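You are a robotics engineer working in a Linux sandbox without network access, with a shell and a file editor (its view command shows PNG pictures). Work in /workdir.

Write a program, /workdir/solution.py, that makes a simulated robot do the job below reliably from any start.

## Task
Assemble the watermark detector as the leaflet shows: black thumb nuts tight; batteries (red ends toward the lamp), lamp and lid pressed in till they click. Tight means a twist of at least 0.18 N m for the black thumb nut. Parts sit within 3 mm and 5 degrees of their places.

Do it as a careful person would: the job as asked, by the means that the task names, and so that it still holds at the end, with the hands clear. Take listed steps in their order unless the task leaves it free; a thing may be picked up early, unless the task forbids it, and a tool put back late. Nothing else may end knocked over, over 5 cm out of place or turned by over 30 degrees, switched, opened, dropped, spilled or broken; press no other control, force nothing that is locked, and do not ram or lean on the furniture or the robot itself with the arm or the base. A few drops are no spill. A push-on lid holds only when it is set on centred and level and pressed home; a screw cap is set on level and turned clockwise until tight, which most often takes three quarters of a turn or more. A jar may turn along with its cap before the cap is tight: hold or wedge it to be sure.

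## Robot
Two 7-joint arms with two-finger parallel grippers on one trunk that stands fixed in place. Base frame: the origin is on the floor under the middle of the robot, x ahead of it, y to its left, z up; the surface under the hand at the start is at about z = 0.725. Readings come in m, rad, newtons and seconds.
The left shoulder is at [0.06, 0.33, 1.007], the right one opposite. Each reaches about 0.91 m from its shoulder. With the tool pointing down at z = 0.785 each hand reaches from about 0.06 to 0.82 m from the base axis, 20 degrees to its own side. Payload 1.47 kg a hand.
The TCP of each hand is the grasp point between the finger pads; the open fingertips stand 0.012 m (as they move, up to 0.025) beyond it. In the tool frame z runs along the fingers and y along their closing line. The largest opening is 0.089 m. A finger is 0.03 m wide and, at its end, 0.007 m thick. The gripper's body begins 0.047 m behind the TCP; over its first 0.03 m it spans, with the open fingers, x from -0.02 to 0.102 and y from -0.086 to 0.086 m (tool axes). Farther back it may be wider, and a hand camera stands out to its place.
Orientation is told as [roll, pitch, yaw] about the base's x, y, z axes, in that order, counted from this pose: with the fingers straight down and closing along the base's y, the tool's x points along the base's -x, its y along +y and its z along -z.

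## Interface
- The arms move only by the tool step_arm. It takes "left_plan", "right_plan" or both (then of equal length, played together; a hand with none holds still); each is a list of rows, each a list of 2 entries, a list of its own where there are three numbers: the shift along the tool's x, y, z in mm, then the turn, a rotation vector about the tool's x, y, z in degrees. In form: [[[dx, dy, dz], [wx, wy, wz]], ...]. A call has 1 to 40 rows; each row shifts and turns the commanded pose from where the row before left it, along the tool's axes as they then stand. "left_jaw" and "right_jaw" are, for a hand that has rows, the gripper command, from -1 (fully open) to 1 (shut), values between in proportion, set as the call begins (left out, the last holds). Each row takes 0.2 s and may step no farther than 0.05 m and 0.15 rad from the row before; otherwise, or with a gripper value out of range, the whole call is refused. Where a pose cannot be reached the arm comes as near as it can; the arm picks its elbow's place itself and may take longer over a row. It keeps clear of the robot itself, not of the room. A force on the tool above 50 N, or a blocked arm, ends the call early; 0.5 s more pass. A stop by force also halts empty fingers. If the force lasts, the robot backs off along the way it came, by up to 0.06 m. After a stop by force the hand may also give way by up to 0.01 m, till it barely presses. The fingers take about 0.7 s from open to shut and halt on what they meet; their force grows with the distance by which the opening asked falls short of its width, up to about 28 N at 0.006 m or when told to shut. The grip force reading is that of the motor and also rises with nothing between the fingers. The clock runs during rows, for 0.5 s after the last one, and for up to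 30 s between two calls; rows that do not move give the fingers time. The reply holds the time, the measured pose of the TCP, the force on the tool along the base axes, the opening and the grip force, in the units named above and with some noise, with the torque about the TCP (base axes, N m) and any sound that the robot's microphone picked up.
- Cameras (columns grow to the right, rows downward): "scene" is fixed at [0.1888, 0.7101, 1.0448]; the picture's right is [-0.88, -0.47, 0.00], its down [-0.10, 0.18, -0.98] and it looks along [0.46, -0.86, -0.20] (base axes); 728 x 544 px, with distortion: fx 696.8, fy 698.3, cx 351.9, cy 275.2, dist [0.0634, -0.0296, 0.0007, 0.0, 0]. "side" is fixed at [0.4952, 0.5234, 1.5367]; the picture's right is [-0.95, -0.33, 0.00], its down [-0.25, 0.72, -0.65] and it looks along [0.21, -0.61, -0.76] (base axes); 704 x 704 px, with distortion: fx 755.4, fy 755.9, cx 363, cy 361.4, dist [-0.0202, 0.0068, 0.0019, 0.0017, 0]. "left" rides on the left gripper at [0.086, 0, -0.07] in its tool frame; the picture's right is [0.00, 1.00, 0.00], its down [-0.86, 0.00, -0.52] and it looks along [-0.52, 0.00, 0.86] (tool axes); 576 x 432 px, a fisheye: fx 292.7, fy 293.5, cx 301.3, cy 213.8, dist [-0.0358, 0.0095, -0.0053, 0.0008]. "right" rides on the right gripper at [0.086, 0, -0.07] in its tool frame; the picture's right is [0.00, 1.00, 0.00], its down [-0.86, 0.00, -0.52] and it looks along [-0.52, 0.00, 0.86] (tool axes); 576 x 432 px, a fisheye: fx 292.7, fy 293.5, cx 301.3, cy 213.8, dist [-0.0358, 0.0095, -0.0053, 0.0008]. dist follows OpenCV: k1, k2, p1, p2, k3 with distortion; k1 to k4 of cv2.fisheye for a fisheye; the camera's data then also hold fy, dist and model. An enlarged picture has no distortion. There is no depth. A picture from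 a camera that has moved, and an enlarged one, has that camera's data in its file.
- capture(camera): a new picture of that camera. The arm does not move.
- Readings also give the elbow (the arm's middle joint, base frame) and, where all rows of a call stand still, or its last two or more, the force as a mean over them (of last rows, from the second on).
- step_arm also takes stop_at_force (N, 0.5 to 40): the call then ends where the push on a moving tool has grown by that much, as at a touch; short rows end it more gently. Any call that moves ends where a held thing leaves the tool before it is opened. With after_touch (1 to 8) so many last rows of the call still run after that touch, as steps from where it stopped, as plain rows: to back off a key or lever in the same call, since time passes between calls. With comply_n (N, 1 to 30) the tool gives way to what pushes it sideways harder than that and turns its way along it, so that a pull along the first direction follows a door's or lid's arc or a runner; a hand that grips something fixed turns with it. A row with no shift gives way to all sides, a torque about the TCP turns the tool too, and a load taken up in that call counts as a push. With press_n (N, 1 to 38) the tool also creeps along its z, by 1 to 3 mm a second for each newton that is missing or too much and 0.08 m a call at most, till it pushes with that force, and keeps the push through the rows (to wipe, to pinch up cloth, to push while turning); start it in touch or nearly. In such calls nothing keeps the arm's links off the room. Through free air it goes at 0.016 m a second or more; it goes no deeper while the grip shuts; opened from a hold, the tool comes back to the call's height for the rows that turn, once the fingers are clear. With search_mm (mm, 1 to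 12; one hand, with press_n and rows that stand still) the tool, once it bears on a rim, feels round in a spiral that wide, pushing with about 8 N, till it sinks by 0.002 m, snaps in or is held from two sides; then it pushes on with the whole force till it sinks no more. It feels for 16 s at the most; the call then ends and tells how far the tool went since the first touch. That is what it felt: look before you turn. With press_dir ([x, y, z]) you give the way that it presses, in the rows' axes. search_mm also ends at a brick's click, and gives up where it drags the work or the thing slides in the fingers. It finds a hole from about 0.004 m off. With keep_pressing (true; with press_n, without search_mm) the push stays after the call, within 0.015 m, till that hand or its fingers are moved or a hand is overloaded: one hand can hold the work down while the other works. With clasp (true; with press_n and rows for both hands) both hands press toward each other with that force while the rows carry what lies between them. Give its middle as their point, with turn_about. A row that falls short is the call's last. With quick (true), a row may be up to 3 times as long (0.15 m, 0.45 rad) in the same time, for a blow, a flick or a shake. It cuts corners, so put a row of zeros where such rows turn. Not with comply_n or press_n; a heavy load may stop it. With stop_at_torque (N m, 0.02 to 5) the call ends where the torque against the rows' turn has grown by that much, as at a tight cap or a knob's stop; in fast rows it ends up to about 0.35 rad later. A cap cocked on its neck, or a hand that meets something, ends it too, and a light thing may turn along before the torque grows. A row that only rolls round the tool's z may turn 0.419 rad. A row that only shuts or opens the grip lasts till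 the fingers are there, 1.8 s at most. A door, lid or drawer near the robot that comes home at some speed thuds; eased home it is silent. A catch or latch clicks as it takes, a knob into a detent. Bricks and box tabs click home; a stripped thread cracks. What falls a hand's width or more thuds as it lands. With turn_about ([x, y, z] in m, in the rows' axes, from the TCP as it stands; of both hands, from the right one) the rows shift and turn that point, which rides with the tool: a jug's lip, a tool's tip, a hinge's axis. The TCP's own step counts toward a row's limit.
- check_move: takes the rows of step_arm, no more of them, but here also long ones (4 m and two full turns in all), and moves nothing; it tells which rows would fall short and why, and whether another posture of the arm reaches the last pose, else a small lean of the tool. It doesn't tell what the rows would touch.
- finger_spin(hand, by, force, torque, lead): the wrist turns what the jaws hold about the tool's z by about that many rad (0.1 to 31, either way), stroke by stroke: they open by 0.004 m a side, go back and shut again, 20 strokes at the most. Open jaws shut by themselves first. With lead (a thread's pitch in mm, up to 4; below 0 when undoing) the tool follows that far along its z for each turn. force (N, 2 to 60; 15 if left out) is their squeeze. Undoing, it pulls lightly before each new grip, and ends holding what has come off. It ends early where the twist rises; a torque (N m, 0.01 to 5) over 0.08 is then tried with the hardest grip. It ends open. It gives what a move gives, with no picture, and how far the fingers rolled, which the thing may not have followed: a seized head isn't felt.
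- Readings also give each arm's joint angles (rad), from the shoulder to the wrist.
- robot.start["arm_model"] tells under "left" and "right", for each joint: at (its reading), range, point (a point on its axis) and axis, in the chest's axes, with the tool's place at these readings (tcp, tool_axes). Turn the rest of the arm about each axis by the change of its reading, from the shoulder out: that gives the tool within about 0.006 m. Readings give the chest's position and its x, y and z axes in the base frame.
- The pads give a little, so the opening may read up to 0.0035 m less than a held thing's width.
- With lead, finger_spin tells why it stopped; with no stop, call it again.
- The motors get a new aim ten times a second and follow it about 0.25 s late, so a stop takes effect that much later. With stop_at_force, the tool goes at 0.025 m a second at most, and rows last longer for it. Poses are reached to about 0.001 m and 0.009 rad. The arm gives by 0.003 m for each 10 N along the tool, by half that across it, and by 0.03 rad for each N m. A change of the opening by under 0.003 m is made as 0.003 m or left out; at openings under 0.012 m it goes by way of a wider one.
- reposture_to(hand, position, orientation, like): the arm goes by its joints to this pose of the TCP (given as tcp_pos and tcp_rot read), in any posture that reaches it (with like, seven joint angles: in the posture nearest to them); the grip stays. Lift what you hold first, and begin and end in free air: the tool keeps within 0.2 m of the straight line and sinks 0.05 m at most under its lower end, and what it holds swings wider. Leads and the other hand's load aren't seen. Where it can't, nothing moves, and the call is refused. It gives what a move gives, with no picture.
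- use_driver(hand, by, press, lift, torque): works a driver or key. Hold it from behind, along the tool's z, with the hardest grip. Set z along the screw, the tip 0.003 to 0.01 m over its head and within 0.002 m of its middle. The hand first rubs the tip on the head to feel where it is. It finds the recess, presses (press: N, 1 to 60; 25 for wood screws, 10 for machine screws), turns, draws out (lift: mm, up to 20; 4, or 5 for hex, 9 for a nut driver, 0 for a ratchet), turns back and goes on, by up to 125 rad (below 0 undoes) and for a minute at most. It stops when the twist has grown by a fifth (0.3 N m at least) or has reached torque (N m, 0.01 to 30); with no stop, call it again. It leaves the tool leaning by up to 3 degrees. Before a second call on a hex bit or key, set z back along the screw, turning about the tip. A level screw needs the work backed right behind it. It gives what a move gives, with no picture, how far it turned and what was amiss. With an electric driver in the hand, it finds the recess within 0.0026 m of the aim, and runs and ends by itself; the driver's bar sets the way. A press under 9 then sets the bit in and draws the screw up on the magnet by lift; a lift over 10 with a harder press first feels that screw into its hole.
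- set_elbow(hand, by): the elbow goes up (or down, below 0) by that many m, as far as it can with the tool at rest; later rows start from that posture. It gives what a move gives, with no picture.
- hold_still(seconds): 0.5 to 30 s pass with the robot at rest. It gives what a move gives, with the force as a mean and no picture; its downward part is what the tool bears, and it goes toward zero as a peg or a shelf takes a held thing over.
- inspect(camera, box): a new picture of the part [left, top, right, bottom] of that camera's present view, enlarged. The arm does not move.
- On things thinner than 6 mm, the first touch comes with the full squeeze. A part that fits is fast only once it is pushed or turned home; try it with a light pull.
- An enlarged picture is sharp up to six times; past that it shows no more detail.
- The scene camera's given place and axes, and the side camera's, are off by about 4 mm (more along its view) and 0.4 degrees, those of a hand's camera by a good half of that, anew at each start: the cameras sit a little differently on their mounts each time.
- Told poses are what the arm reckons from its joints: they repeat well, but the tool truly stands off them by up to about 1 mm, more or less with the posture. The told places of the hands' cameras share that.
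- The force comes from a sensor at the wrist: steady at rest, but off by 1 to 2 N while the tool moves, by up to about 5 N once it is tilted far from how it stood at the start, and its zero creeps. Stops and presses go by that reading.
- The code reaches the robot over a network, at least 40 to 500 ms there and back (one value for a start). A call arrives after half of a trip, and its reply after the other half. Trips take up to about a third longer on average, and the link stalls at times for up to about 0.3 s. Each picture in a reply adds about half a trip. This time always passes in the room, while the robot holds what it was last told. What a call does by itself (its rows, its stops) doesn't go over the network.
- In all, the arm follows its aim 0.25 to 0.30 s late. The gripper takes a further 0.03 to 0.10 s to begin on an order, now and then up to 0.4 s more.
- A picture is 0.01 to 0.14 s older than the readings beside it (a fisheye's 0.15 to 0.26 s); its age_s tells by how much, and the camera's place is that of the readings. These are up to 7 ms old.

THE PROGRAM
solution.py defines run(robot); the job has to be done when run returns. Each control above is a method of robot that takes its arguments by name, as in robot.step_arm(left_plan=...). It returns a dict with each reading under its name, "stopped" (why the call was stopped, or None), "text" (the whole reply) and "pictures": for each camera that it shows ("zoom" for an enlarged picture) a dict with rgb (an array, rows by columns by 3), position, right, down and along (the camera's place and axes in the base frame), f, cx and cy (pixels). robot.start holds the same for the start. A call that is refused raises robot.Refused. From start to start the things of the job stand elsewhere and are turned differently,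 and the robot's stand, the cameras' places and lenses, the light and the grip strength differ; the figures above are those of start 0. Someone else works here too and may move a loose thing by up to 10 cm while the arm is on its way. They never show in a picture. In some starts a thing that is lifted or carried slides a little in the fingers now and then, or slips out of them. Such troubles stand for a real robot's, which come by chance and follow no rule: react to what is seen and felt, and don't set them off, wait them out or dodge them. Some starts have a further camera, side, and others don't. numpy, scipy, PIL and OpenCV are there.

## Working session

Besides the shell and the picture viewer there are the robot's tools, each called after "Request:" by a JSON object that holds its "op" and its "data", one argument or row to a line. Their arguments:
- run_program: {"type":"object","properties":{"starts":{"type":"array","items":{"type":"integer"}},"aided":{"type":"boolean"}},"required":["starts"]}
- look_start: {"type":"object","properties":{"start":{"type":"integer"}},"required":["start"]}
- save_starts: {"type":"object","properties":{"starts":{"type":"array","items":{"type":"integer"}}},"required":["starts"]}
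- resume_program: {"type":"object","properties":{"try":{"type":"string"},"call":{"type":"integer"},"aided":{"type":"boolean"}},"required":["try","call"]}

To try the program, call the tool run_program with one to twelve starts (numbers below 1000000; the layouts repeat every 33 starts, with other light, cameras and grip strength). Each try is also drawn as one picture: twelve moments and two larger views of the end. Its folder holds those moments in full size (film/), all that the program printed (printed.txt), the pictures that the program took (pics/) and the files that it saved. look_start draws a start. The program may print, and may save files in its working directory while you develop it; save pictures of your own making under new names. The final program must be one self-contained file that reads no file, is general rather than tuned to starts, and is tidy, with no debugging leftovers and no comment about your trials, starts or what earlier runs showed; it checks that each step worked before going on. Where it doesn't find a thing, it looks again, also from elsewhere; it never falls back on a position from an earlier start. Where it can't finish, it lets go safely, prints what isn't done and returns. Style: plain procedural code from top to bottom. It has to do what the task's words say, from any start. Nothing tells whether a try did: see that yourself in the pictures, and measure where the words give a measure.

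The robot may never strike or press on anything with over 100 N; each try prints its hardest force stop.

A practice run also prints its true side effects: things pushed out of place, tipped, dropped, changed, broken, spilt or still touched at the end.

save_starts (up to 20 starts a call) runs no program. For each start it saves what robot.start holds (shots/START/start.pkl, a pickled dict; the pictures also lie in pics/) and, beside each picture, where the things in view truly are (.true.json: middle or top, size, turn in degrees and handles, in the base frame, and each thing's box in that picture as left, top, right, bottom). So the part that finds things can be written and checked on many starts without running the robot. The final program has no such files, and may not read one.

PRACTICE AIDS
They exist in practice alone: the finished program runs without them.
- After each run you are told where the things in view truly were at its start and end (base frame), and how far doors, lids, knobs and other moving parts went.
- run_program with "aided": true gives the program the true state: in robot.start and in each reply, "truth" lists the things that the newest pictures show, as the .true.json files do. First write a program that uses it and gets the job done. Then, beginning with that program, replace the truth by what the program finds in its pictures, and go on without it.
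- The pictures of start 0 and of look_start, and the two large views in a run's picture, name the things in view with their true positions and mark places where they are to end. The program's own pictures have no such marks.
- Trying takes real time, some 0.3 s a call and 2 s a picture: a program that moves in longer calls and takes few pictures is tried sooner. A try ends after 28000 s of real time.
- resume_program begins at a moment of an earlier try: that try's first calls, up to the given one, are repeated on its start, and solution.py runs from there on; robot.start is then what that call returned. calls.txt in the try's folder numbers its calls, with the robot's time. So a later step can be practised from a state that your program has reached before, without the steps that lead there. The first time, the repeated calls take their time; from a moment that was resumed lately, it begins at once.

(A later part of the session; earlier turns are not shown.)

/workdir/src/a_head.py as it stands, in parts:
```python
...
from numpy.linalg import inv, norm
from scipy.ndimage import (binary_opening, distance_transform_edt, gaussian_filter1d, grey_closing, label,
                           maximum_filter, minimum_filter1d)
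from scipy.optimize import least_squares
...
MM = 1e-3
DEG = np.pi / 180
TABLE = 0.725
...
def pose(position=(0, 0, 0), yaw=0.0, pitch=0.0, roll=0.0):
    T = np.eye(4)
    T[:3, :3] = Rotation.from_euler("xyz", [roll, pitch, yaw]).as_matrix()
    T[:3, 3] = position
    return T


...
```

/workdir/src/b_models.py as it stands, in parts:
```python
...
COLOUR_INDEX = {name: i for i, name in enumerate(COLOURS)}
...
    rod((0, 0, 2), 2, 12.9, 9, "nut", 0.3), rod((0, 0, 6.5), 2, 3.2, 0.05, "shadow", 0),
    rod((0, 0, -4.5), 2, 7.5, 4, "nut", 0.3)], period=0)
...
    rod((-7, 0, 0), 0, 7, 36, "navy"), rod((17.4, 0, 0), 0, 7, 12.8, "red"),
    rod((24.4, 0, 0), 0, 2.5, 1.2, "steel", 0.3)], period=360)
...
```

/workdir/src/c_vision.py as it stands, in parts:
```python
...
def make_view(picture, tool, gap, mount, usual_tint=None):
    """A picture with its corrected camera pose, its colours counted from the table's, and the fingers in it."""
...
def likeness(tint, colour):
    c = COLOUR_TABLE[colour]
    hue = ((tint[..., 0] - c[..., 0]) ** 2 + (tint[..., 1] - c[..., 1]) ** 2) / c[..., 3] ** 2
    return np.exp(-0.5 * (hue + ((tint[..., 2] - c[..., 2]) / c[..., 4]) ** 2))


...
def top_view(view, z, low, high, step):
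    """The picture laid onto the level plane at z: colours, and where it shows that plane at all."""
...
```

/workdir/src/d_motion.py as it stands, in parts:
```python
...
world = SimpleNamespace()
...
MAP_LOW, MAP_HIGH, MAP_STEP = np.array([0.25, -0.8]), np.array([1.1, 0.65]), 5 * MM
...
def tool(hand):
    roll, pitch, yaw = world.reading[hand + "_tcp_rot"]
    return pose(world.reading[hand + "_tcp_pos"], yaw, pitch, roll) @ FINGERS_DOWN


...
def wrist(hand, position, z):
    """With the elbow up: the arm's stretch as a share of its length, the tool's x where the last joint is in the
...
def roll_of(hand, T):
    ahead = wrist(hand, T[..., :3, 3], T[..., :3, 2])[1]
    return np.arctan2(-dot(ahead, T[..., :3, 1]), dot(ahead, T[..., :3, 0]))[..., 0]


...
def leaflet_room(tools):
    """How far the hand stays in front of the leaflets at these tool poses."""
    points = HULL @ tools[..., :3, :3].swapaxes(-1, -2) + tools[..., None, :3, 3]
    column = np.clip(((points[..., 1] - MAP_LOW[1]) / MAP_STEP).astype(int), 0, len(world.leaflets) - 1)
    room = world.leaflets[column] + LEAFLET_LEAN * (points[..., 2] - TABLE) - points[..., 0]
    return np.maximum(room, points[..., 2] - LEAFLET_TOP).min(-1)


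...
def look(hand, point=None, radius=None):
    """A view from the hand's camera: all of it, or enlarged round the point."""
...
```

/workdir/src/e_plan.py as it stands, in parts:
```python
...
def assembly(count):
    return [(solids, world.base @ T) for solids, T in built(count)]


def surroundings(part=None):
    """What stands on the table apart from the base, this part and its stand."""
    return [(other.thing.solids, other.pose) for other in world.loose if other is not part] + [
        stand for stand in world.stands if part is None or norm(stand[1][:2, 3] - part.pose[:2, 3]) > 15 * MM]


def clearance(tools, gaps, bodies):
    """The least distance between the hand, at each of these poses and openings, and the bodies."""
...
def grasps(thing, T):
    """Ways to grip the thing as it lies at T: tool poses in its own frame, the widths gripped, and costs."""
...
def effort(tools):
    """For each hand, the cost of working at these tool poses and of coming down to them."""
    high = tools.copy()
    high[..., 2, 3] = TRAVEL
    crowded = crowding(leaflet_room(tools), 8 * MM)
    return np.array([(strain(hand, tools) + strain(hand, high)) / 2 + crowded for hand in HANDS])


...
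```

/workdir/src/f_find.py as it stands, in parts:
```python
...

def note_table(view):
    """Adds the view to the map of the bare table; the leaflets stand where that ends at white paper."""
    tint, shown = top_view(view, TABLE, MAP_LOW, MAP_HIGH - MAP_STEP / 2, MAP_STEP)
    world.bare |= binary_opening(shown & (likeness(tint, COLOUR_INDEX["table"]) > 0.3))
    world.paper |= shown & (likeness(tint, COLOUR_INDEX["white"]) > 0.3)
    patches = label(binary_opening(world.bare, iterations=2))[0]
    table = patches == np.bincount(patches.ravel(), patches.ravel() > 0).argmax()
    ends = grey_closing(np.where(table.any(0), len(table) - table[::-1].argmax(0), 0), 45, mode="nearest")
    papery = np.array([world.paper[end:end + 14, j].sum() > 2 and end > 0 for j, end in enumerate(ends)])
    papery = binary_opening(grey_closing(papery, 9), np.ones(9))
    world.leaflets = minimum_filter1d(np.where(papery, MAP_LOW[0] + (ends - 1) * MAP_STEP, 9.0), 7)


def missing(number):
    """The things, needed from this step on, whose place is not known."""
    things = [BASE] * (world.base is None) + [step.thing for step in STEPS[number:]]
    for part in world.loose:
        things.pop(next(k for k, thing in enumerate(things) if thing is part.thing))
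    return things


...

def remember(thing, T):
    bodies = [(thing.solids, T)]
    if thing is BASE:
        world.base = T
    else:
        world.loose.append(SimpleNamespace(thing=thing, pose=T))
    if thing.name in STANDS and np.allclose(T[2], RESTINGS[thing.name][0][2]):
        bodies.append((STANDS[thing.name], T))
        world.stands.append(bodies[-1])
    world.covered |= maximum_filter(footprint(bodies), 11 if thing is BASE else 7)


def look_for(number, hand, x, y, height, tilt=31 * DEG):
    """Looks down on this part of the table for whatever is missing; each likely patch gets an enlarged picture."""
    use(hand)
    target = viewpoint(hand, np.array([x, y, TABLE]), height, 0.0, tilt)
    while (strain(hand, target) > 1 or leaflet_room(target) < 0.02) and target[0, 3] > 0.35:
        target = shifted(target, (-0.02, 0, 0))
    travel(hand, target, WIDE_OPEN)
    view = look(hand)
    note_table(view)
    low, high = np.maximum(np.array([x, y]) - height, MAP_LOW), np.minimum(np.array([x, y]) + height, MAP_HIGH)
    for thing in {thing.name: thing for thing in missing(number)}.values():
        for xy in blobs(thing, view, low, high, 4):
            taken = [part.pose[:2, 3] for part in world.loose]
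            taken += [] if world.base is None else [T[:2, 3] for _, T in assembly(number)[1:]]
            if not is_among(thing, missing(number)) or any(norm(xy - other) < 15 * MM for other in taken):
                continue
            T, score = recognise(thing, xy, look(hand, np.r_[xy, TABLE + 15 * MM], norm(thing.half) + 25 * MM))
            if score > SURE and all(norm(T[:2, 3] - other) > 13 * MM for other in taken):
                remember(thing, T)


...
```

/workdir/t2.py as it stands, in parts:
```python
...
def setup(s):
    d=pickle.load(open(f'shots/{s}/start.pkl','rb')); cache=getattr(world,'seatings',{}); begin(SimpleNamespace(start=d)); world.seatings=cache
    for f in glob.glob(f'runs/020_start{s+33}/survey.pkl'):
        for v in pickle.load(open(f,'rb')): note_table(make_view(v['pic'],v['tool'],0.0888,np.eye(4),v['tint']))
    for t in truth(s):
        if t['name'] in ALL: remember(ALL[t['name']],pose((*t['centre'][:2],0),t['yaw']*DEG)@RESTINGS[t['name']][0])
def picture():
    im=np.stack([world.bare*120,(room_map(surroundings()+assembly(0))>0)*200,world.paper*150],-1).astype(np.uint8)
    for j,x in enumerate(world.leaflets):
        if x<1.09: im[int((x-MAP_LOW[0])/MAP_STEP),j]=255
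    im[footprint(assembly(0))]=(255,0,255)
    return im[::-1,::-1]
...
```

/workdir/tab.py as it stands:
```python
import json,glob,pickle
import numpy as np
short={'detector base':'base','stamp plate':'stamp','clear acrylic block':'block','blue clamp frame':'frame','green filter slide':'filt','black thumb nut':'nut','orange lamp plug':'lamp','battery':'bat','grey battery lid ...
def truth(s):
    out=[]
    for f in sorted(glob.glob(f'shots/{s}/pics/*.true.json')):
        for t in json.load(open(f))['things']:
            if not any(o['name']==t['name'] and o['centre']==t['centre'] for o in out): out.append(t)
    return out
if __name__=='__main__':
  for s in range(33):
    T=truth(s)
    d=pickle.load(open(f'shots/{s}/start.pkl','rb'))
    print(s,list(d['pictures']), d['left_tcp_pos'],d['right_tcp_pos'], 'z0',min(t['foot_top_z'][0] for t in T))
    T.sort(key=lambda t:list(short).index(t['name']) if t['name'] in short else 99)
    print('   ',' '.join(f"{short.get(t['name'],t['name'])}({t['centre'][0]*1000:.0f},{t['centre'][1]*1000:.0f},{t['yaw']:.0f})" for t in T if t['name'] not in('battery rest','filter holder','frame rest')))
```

```bash
cd /workdir && python3 t2.py $(seq 6 29)
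```

```text
6 7.7 1s pl:l0.8 bl:r1.2 fr:r0.9 nu:l0.4 nu:R4.0 sl:l0.9 pl:l0.1 ba:l0.3 ba:l0.6 li:l0.0 2s
7 3.6 0s pl:r0.5 bl:r0.5 fr:r0.2 nu:r0.2 nu:r1.0 sl:l1.3 pl:l0.0 ba:l0.2 ba:l0.6 li:l0.0 0s
8 inf SLIDE r0.4 [-60.   0.] 0 1s pl:r0.9 bl:r0.6 fr:r0.6 nu:r0.2 nu:r1.2 sl:l2.1 pl:l0.0 ba:l0.3 ba:l0.3 li:l0.1 1s
9 inf SLIDE r0.4 [-120.   60.] 0 6s pl:r0.5 bl:r0.5 fr:r0.3 nu:r0.2 nu:r0.3 sl:l1.4 pl:l0.2 ba:l2.6 ba:l4.8 li:l0.4 7s
10 10.6 SLIDE l0.0 [ -0. -40.] 15 7s pl:l0.9 bl:r0.9 fr:r0.7 nu:r0.7 nu:L3.2 sl:l1.3 pl:l0.0 ba:l0.2 ba:l0.3 li:l0.0 8s
11 9.8 SLIDE r0.2 [-60.  20.] 15 2s pl:r0.5 bl:r0.7 fr:r0.2 nu:r0.3 nu:r0.2 sl:l2.4 pl:l0.6 ba:l0.2 ba:l0.3 li:l0.2 2s
12 16.8 SLIDE l0.0 [-40. -40.] 30 7s pl:r0.7 bl:r0.6 fr:r1.5 nu:r0.7 nu:r0.4 sl:l1.3 pl:l0.0 ba:l0.4 ba:-- li:l0.2 7s
13 6.2 0s pl:r0.5 bl:r0.4 fr:r0.6 nu:r0.2 nu:r0.5 sl:l1.1 pl:L3.9 ba:l0.2 ba:l0.6 li:l0.0 0s
14 6.8 0s pl:r0.5 bl:r0.4 fr:r0.6 nu:r0.2 nu:r0.2 sl:l0.9 pl:L4.8 ba:l0.7 ba:l0.8 li:l0.4 0s
15 11.1 SLIDE r0.2 [-20.  20.] 90 2s pl:r0.5 bl:r0.6 fr:r0.3 nu:r0.2 nu:r0.2 sl:l1.3 pl:l0.2 ba:l0.2 ba:l0.5 li:l0.1 2s
16 6.6 0s pl:r0.5 bl:r0.5 fr:r0.2 nu:r0.3 nu:r0.2 sl:l1.5 pl:l0.3 ba:l0.5 ba:-- li:l0.3 0s
17 10.5 SLIDE l0.0 [-40. -80.] 0 1s pl:r0.5 bl:r0.5 fr:r0.2 nu:l0.0 nu:r0.2 sl:l1.3 pl:l0.0 ba:l1.0 ba:l1.0 li:l0.6 1s
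18 6.7 0s pl:l0.9 bl:r1.0 fr:r1.7 nu:r0.7 nu:l0.8 sl:l0.9 pl:l0.0 ba:l0.5 ba:l0.6 li:l0.2 0s
19 13.1 SLIDE l0.2 [-40.  40.] -15 4s pl:r0.5 bl:r0.4 fr:r0.4 nu:R3.6 nu:L3.9 sl:l0.8 pl:l1.6 ba:l0.3 ba:l0.3 li:l0.0 7s
20 14.0 SLIDE l0.0 [  -0. -100.] 15 1s pl:R3.7 bl:r1.1 fr:r1.1 nu:l0.0 nu:r1.0 sl:l2.4 pl:l0.0 ba:l0.2 ba:l0.4 li:l0.0 1s
21 7.0 0s pl:r0.5 bl:r0.4 fr:r0.2 nu:r0.2 nu:r1.2 sl:l1.2 pl:L4.8 ba:l0.2 ba:l0.8 li:l0.0 0s
22 7.4 0s pl:r0.5 bl:r0.4 fr:r0.2 nu:r0.2 nu:r0.2 sl:r1.0 pl:L3.4 ba:l1.5 ba:l1.4 li:r0.2 0s
23 4.4 0s pl:r0.6 bl:r0.5 fr:r0.6 nu:r0.4 nu:r0.2 sl:l1.4 pl:l0.4 ba:l0.4 ba:l0.5 li:r0.6 0s
24 5.7 0s pl:r1.0 bl:r0.8 fr:l0.2 nu:l0.4 nu:r0.8 sl:l0.8 pl:l0.1 ba:l1.1 ba:l1.0 li:l0.4 0s
25 4.0 0s pl:r0.5 bl:r0.6 fr:r0.4 nu:r0.2 nu:r0.6 sl:l1.2 pl:l0.5 ba:l0.3 ba:l0.7 li:l0.0 0s
26 4.9 0s pl:r0.5 bl:r0.4 fr:r0.2 nu:r0.2 nu:r0.3 sl:l1.2 pl:r0.5 ba:l0.8 ba:l1.4 li:l0.7 0s
27 11.3 SLIDE r0.2 [-0.  0.] 60 2s pl:r0.5 bl:r0.4 fr:r0.6 nu:r0.2 nu:r1.3 sl:r2.5 pl:r0.4 ba:l0.7 ba:l0.7 li:r0.5 2s
28 6.8 0s pl:r0.8 bl:r0.6 fr:r0.5 nu:r0.7 nu:R3.7 sl:l1.0 pl:l0.0 ba:l0.2 ba:l0.3 li:l0.4 1s
29 9.9 SLIDE r0.2 [-20.   0.] 90 4s pl:r0.5 bl:r0.4 fr:r0.2 nu:r0.2 nu:r0.2 sl:l1.4 pl:r0.7 ba:l0.7 ba:l0.9 li:r0.8 4s
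[16, 56, 56, 288, 288, 98, 23, 179, 179, 50, 179]
```

View /tmp/m.png

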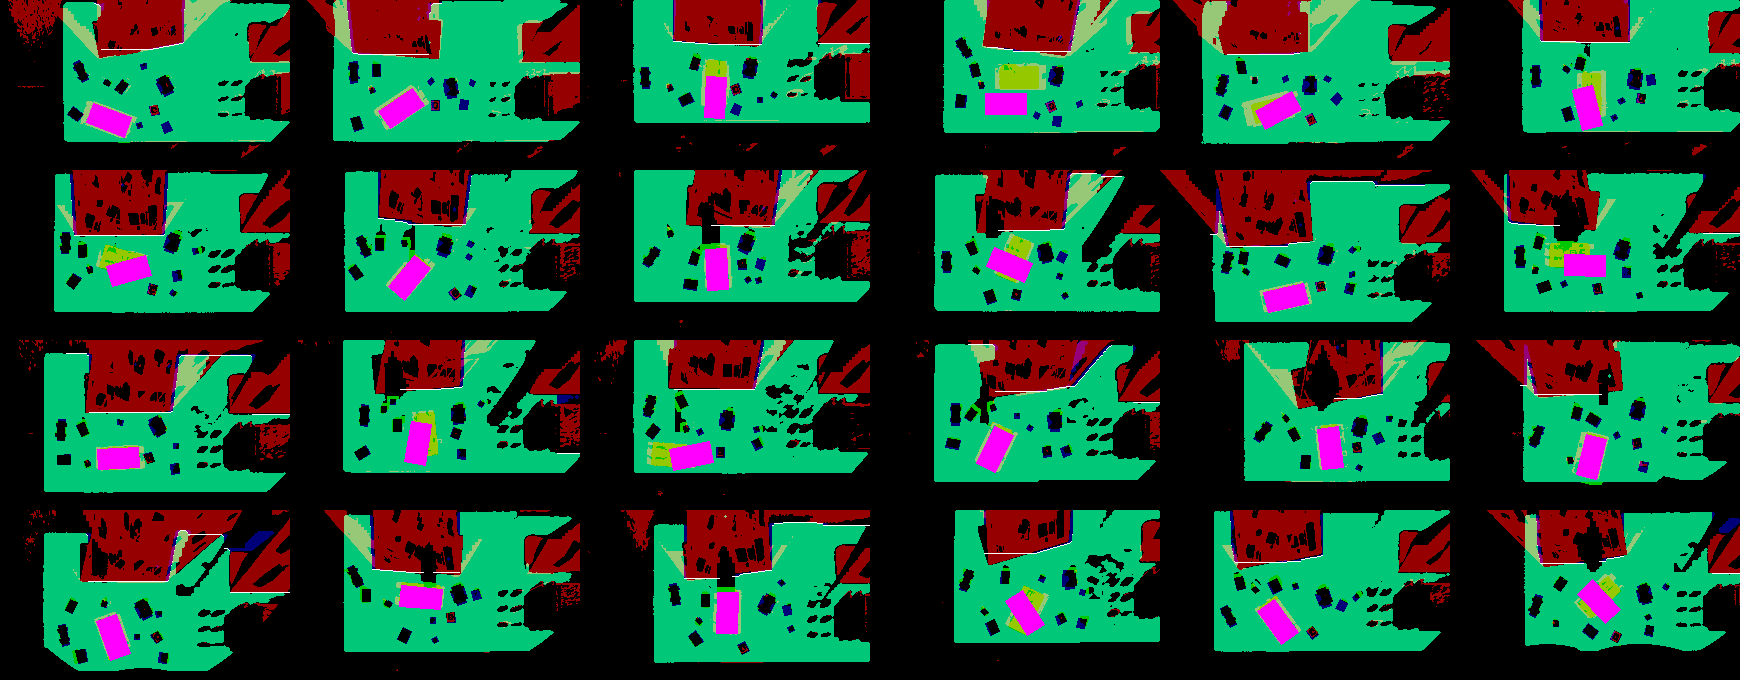

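```bash
cd /workdir && python3 - <<'E'
s=open('src/f_find.py').read()
a=s.index('def note_table'); b=s.index('def missing')
s=s[:a]+'''def note_table(view):
    """Adds the view to the map of the bare table; the leaflets stand where that ends at white paper."""
    tint, shown = top_view(view, TABLE, MAP_LOW, MAP_HIGH - MAP_STEP / 2, MAP_STEP)
    world.bare |= binary_opening(shown & (likeness(tint, COLOUR_INDEX["table"]) > 0.3))
    world.paper |= shown & (likeness(tint, COLOUR_INDEX["white"]) > 0.3)
    patches = label(binary_opening(world.bare | binary_erosion(world.covered, iterations=2), iterations=2))[0]
    table = patches == np.bincount(patches.ravel(), patches.ravel() > 0).argmax()
    ends = grey_closing(np.where(table.any(0), len(table) - table[::-1].argmax(0), 0), 7)
    papery = np.array([world.paper[end:end + 14, j].sum() > 2 and end > 0 for j, end in enumerate(ends)])
    papery = binary_opening(grey_closing(papery, 15), np.ones(15))
    world.leaflets = minimum_filter1d(np.where(papery, MAP_LOW[0] + (ends - 1) * MAP_STEP, 9.0), 7)


'''+s[b:]
s=s.replace('''    view = look(hand)
    note_table(view)
''','''    view = look(hand)
''').replace('''                remember(thing, T)
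''','''                remember(thing, T)
    note_table(view)
''')
open('src/f_find.py','w').write(s)
s=open('src/a_head.py').read()
s=s.replace("(binary_opening, distance_transform_edt, gaussian_filter1d, grey_closing, label,\n                           maximum_filter, minimum_filter1d)","(binary_erosion, binary_opening, distance_transform_edt, gaussian_filter1d, grey_closing,\n                           label, maximum_filter, minimum_filter1d)")
open('src/a_head.py','w').write(s)
s=open('t2.py').read()
s=s.replace("def picture","    note_table(make_view(d['pictures']['left'],tool('left'),0.0888,np.eye(4)))\ndef picture")
open('t2.py','w').write(s)
E
cat > t5.py <<'E'
from t2 import *
np.set_printoptions(precision=2,suppress=True,linewidth=200)
for s,th in ((1,NUT),(12,BATTERY),(16,BATTERY),(9,BATTERY)):
    setup(s)
    p=max([p for p in world.loose if p.thing is th],key=lambda p:p.pose[0,3])
    g=grasps(th,p.pose); T=p.pose@g.grip; h='right' if th is NUT else 'left'
    st,_,il=wrist(h,T[:,:3,3],T[:,:3,2]); lr=leaflet_room(T); cl=clearance(T,g.width+12*MM,surroundings(p)+assembly(0))
    print(s,p.pose[:3,3])
    o=np.argsort(st-np.minimum(lr,0.02)*3)[:200:(3 if th is NUT else 9)][:7]
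    for k in o: print('  tilt %.0f stretch %.3f inline %.2f roll %.2f leaf %.3f clear %.3f'%(np.arcsin(T[k,2,0])/DEG,st[k],il[k],roll_of(h,T[k]),lr[k],cl[k]),effort(T[k]))
E
python3 t5.py
```

```text
1 [ 0.91 -0.36  0.73]
  tilt 60 stretch 0.955 inline 0.96 roll -0.73 leaf 0.080 clear 0.035 [inf inf]
  tilt 60 stretch 0.962 inline 0.94 roll 1.18 leaf 0.023 clear 0.026 [inf inf]
  tilt 45 stretch 0.985 inline 0.93 roll 0.88 leaf 0.018 clear 0.061 [inf inf]
  tilt 60 stretch 1.006 inline 0.73 roll -1.63 leaf 8.054 clear 0.055 [inf inf]
  tilt 30 stretch 1.026 inline 0.74 roll -0.28 leaf 0.056 clear 0.084 [inf inf]
  tilt 30 stretch 1.028 inline 0.74 roll -0.28 leaf 0.055 clear 0.087 [inf inf]
  tilt -30 stretch 1.068 inline 0.59 roll 2.15 leaf 8.047 clear 0.084 [inf inf]
12 [0.76 0.32 0.74]
  tilt 45 stretch 0.736 inline 0.93 roll 0.22 leaf 0.005 clear 0.003 [inf inf]
  tilt 30 stretch 0.781 inline 1.00 roll 0.01 leaf 0.002 clear 0.013 [inf inf]
  tilt 60 stretch 0.809 inline 0.93 roll 3.10 leaf -0.002 clear 0.003 [inf inf]
  tilt 15 stretch 0.854 inline 0.86 roll 0.03 leaf 0.002 clear 0.012 [inf inf]
  tilt 0 stretch 0.951 inline 0.49 roll 0.02 leaf 0.003 clear 0.012 [inf inf]
  tilt 0 stretch 0.969 inline 0.44 roll 0.02 leaf -0.009 clear 0.016 [inf inf]
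  tilt -15 stretch 1.067 inline -0.05 roll 0.02 leaf -0.022 clear 0.012 [inf inf]
16 [0.66 0.31 0.74]
  tilt 30 stretch 0.634 inline 0.99 roll 0.31 leaf 0.040 clear 0.011 [inf inf]
  tilt 60 stretch 0.644 inline 0.80 roll 2.99 leaf 0.045 clear 0.010 [inf inf]
  tilt 45 stretch 0.705 inline 0.98 roll 2.56 leaf 0.047 clear 0.011 [inf inf]
  tilt 45 stretch 0.721 inline 0.98 roll 2.51 leaf 0.035 clear 0.007 [inf inf]
  tilt 0 stretch 0.810 inline 0.72 roll -2.99 leaf 0.025 clear 0.010 [inf inf]
  tilt 0 stretch 0.801 inline 0.73 roll 0.15 leaf -0.032 clear 0.007 [inf inf]
  tilt 30 stretch 1.007 inline -0.30 roll -3.01 leaf -0.015 clear 0.007 [inf inf]
9 [0.88 0.19 0.74]
  tilt 60 stretch 0.977 inline 0.74 roll -1.79 leaf 0.110 clear -0.014 [0.9 inf]
  tilt 45 stretch 0.997 inline 0.72 roll -1.28 leaf 8.085 clear 0.015 [inf inf]
  tilt -30 stretch 1.036 inline 0.58 roll 2.12 leaf 8.083 clear -0.011 [inf inf]
  tilt 15 stretch 1.085 inline 0.42 roll -0.85 leaf 8.082 clear 0.013 [inf inf]
  tilt 0 stretch 1.156 inline 0.22 roll -0.73 leaf 8.053 clear 0.013 [inf inf]
  tilt 0 stretch 1.170 inline 0.22 roll -0.72 leaf 8.043 clear 0.015 [inf inf]
  tilt -15 stretch 1.244 inline 0.01 roll -0.66 leaf 8.024 clear 0.013 [inf inf]
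```

```bash
cd /workdir && ls && wc -l src/*.py && cat src/a_head.py src/b_models.py
```

```text
__pycache__
body.py
build.sh
dev.py
exp.py
exp2.py
exp3.py
exp4.py
fitbase.py
fitparts.py
fitparts2.py
lib0.py
mont.py
ortho.py
pics
runs
shots
solution.py
src
src_ctx2
start0
t1.py
t2.py
t3.py
t4.py
t5.py
tab.py
vis.py
   78 src/a_head.py
  150 src/b_models.py
  273 src/c_vision.py
  225 src/d_motion.py
  316 src/e_plan.py
  147 src/f_find.py
  137 src/x_debug.py
 1326 total
"""Assembles the watermark detector in the order of its leaflet.

Everything is found with the two hand cameras, by fitting the outlines of simple solid models to the pictures.
Poses are 4 x 4 matrices in the robot's base frame, in metres; the models are written in millimetres.
"""
from collections import namedtuple
from itertools import product
from types import SimpleNamespace

import cv2
import numpy as np
from numpy.linalg import inv, norm
from scipy.ndimage import (binary_erosion, binary_opening, distance_transform_edt, gaussian_filter1d, grey_closing,
                           label, maximum_filter, minimum_filter1d)
from scipy.optimize import least_squares
from scipy.spatial.transform import Rotation

MM = 1e-3
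DEG = np.pi / 180
TABLE = 0.725
UP = np.array([0.0, 0.0, 1.0])
HANDS = ("left", "right")


class Trouble(Exception):
    """A step did not work out; the text says why."""


# ---------------------------------------------------------------- poses

def unit(v):
    return v / np.maximum(norm(v, axis=-1, keepdims=True), 1e-12)


def pose(position=(0, 0, 0), yaw=0.0, pitch=0.0, roll=0.0):
    T = np.eye(4)
    T[:3, :3] = Rotation.from_euler("xyz", [roll, pitch, yaw]).as_matrix()
    T[:3, 3] = position
    return T


def shifted(T, by):
    T = T.copy()
    T[:3, 3] += by
    return T


def twist(x):
    T = np.eye(4)
    T[:3, :3] = Rotation.from_rotvec(x[3:]).as_matrix()
    T[:3, 3] = x[:3]
    return T


def untwist(T):
    return np.r_[T[:3, 3], Rotation.from_matrix(T[:3, :3]).as_rotvec()]


def apply(T, points):
    return np.asarray(points) @ T[:3, :3].T + T[:3, 3]


def wrap(angle):
    return (angle + np.pi) % (2 * np.pi) - np.pi


def heading(T):
    return np.arctan2(T[1, 0], T[0, 0])


def at_height(T, z):
    return shifted(T, UP * (z - T[2, 3]))


def dot(a, b):
    return (a * b).sum(-1, keepdims=True)


# ---------------------------------------------------------------- models

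Solid = namedtuple("Solid", "centre half colour bevel axis")

# Colours as offsets from the table's green: log red/green, log blue/green, log brightness, and their leeway.
COLOURS = {
    "table": (0.0, 0.0, -0.1, 0.06, 0.6), "white": (0.21, 0.03, 0.45, 0.07, 0.4),
    "black": (0.15, 0.15, -0.9, 0.12, 0.45), "red": (1.0, 0.1, -0.7, 0.4, 0.6),
    "steel": (0.14, 0.13, 0.0, 0.15, 1.0), "grey": (0.14, 0.12, 0.2, 0.06, 0.45),
    "teal": (-0.2, 0.17, 0.15, 0.3, 0.5), "paper": (0.14, 0.1, 0.55, 0.15, 0.4),
    "clear": (0.025, 0.09, 0.12, 0.04, 0.3), "blue": (0.0, 0.43, -0.35, 0.12, 0.45),
    "navy": (-0.05, 0.5, -0.6, 0.16, 0.5), "nut": (0.15, 0.13, -0.6, 0.07, 0.4),
    "green": (-0.3, -0.3, -0.15, 0.17, 0.5), "orange": (0.72, -0.5, -0.1, 0.2, 0.5),
    "slate": (0.08, 0.19, -0.1, 0.06, 0.45), "wood": (0.5, -0.23, -0.25, 0.15, 0.5),
    "shadow": (0.15, 0.15, -1.5, 0.3, 0.9), "open": (0.0, 0.0, 0.0, 9.0, 9.0),
    "finger": (0.15, 0.15, -1.3, 0.15, 0.6),
}
COLOUR_INDEX = {name: i for i, name in enumerate(COLOURS)}
COLOUR_TABLE = np.array(list(COLOURS.values()), np.float32)


def box(u, v, w, colour, bevel=0.5):
    span = np.array([sorted(u), sorted(v), sorted(w)], float) * MM
    return Solid(span.mean(1), (span[:, 1] - span[:, 0]) / 2, COLOUR_INDEX[colour], bevel * MM, None)


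def rod(centre, axis, radius, length, colour, bevel=0.5):
    half = np.full(3, radius * MM)
    half[axis] = length * MM / 2
    return Solid(np.array(centre, float) * MM, half, COLOUR_INDEX[colour], bevel * MM, axis)


def skeleton(solids, spacing=2.0 * MM):
    """Points along the solids' edges: place, direction, the two faces' normals, rounding, side, owner."""
    rows, E = [], np.eye(3)
    for i, s in enumerate(solids):
        inner = s.half - s.bevel
        for a in range(3) if s.axis is None else [s.axis]:
            b, c = (a + 1) % 3, (a + 2) % 3
            n = int(2 * inner[a] / spacing)
            along = ((np.arange(n) + 0.5) / max(n, 1) * 2 - 1) * inner[a]
            if s.axis is None:
                for sb, sc, t in product((-1, 1), (-1, 1), along):
                    place = s.centre + E[a] * t + E[b] * sb * inner[b] + E[c] * sc * inner[c]
                    rows.append(np.r_[place, E[a], E[b] * sb, E[c] * sc, s.bevel, 0, i])
                continue
            for side, t in product((-1, 1), along):
                rows.append(np.r_[s.centre + E[a] * t, E[a], E[b], E[c], s.half[b], side, i])
            count = max(14, int(2 * np.pi * inner[b] / spacing))
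            for side, t in product((-1, 1), np.arange(count) * 2 * np.pi / count):
                out = E[b] * np.cos(t) + E[c] * np.sin(t)
                place = s.centre + E[a] * side * inner[a] + out * inner[b]
                rows.append(np.r_[place, np.cross(E[a], out), out, E[a] * side, s.bevel, 0, i])
    return np.array(rows)


def model(name, size, cues, solids, creases=False, period=180, marks=()):
    """cues: the colours that give it away from afar; period: the turn about z, in degrees, that leaves it the same;
    marks: printed spots that tell its way round."""
    return SimpleNamespace(name=name, half=np.array(size) * MM / 2, cues=cues, solids=solids, edges=skeleton(solids),
                           creases=creases, period=period * DEG, marks=marks)


PLATE = 22.0
TRAY, SOCKET, SLOT, POCKET = -61.5, -1.5, 23.5, 62.5
POST, POST_TOP = 37.0, 66.0


def base_solids():
    """The base in its own frame: x runs from the battery tray to the posts, z starts at its foot."""
    def wall(middle, u, v, height):
        return box((middle + u[0], middle + u[1]), v, (PLATE - 1, PLATE + height), "black")

    solids = [box((-102.5, 102.5), (-52, 52), (0, PLATE), "white", 2.2), wall(TRAY, (-26, 26), (-2, 2), 7),
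              box((-47.5, -31.5), (-45, -35), (PLATE - 1, PLATE + 3), "red", 0.7)]
    for s in (-1, 1):
        solids += [wall(TRAY, (25.5 * s, 28.5 * s), (-20, 20), 9), wall(TRAY, (-26, 26), (17 * s, 20 * s), 7),
                   wall(SOCKET, (11.4 * s, 14.4 * s), (-18.4, 18.4), 6),
                   wall(SOCKET, (-12, 12), (15.4 * s, 18.4 * s), 6),
                   wall(SLOT, (-5.4, 5.4), (24.4 * s, 27.4 * s), 16),
                   wall(POCKET, (-23.4, 23.4), (24.4 * s, 27.4 * s), 16),
                   rod((POCKET, POST * s, (PLATE + POST_TOP) / 2), 2, 3, POST_TOP - PLATE, "steel", 1)]
        for t in (-1, 1):
            solids += [wall(SLOT, (2.4 * t, 5.4 * t), (20 * s, 25 * s), 16),
                       wall(POCKET, (20.4 * t, 23.4 * t), (18 * s, 25 * s), 16)]
    return solids


BASE = model("detector base", (205, 104, 44), ["white"], base_solids(), period=360)
STAMP = model("stamp plate", (40, 48, 8), ["grey", "paper"], [
    box((-20, 20), (-24, 24), (-4, 4), "grey"), box((-13, 13), (-15.5, 15.5), (4, 4.05), "paper", 0),
    box((-11.2, 11.2), (-13.4, 13.4), (4.05, 4.1), "teal", 0)], creases=True)
BLOCK = model("clear acrylic block", (40, 48, 20), ["clear"], [
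    box((-20, 20), (-24, 24), (-10, 10), "clear", 0.4)], creases=True)
FRAME = model("blue clamp frame", (48, 94, 6), ["blue"], [
    box((-24, 24), (-47, 47), (-3, 3), "blue", 0.3), rod((0, 0, 3), 2, 18, 0.05, "open", 0),
    rod((0, -POST, 3), 2, 3.75, 0.05, "open", 0), rod((0, POST, 3), 2, 3.75, 0.05, "open", 0)])
NUT = model("black thumb nut", (26, 26, 13), ["nut"], [
    rod((0, 0, 2), 2, 12.9, 9, "nut", 0.3), rod((0, 0, 6.5), 2, 3.2, 0.05, "shadow", 0),
    rod((0, 0, -4.5), 2, 7.5, 4, "nut", 0.3)], period=0)
FILTER = model("green filter slide", (4, 48, 42), ["green", "wood"], [
    box((-2, 2), (-24, 24), (15, 21), "green"), box((-2, 2), (-24, 24), (-21, -15), "green"),
    box((-2, 2), (-24, -18), (-16, 16), "green"), box((-2, 2), (18, 24), (-16, 16), "green"),
    box((-0.3, 0.3), (-19, 19), (-16, 16), "open", 0)])
LAMP = model("orange lamp plug", (22, 30, 32), ["orange"], [
    box((-11, 11), (-15, 15), (-16, 16), "orange", 1.8), rod((12.6, 0, 3.3), 0, 7.7, 3.3, "white", 1.5)], period=360,
    marks=[((-4, s * 4.5, 16), "black") for s in (-1, 1)] + [((4, s * 4.5, 16), "orange") for s in (-1, 1)])
BATTERY = model("battery", (50, 14, 14), ["navy", "red"], [
    rod((-7, 0, 0), 0, 7, 36, "navy"), rod((17.4, 0, 0), 0, 7, 12.8, "red"),
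    rod((24.4, 0, 0), 0, 2.5, 1.2, "steel", 0.3)], period=360)
LID = model("grey battery lid", (64, 47, 18), ["slate"], [
    box((-32, 32), (-23.5, 23.5), (-9, 9), "slate", 0.4)], creases=True)
FILTER_HOLDER = [box((2.5 * s, 20 * s), (-30, 30), (-31, -11), "wood") for s in (-1, 1)]
STANDS = {FRAME.name: [box((-34, 34), (-31, 31), (-15, -3), "wood")], FILTER.name: FILTER_HOLDER,
          BATTERY.name: [box((-18, 18), (-27, 27), (-11, -3), "wood")]}


def lying(height, pitch=0, roll=0):
    return pose((0, 0, TABLE + height * MM), 0, pitch * DEG, roll * DEG)


# The ways in which each thing may lie, the usual one first.
RESTINGS = {
    BASE.name: [lying(0)], STAMP.name: [lying(4)], BLOCK.name: [lying(10)], FRAME.name: [lying(15), lying(3)],
    NUT.name: [lying(6.5)], FILTER.name: [lying(31), lying(21)], LAMP.name: [lying(16)],
    BATTERY.name: [lying(11), lying(7)], LID.name: [lying(9)],
}


def half_height(thing, T):
    return np.abs(T[2, :3]) @ thing.half


def reach_of_tips(gap):
    """How far the fingertips stand beyond the TCP at this opening."""
    return np.sqrt(0.055 ** 2 - (gap / 2 - 0.009) ** 2) - 0.030


def gripper(gap):
    """The hand's solids in the tool frame."""
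    tip, pad = reach_of_tips(gap) / MM, gap / 2 / MM
    solids = [box((-27, 27), (-52, 52), (-150, -47), "finger"), box((-56, -27), (-20, 20), (-120, -80), "finger")]
    for s in (-1, 1):
        solids += [box((-15.5, 15.5), (pad * s, (pad + 7) * s), (tip - 38, tip), "finger"),
                   box((-9, 9), ((pad + 7) * s, (pad + 13.5) * s), (tip - 38, tip - 7), "finger"),
                   box((-15, 15), ((pad + 3) * s, (pad + 19) * s), (tip - 68, tip - 38), "finger"),
                   box((-7, 7), ((pad + 19) * s, (pad + 48) * s), (tip - 90, tip - 52), "finger")]
    return solids
```

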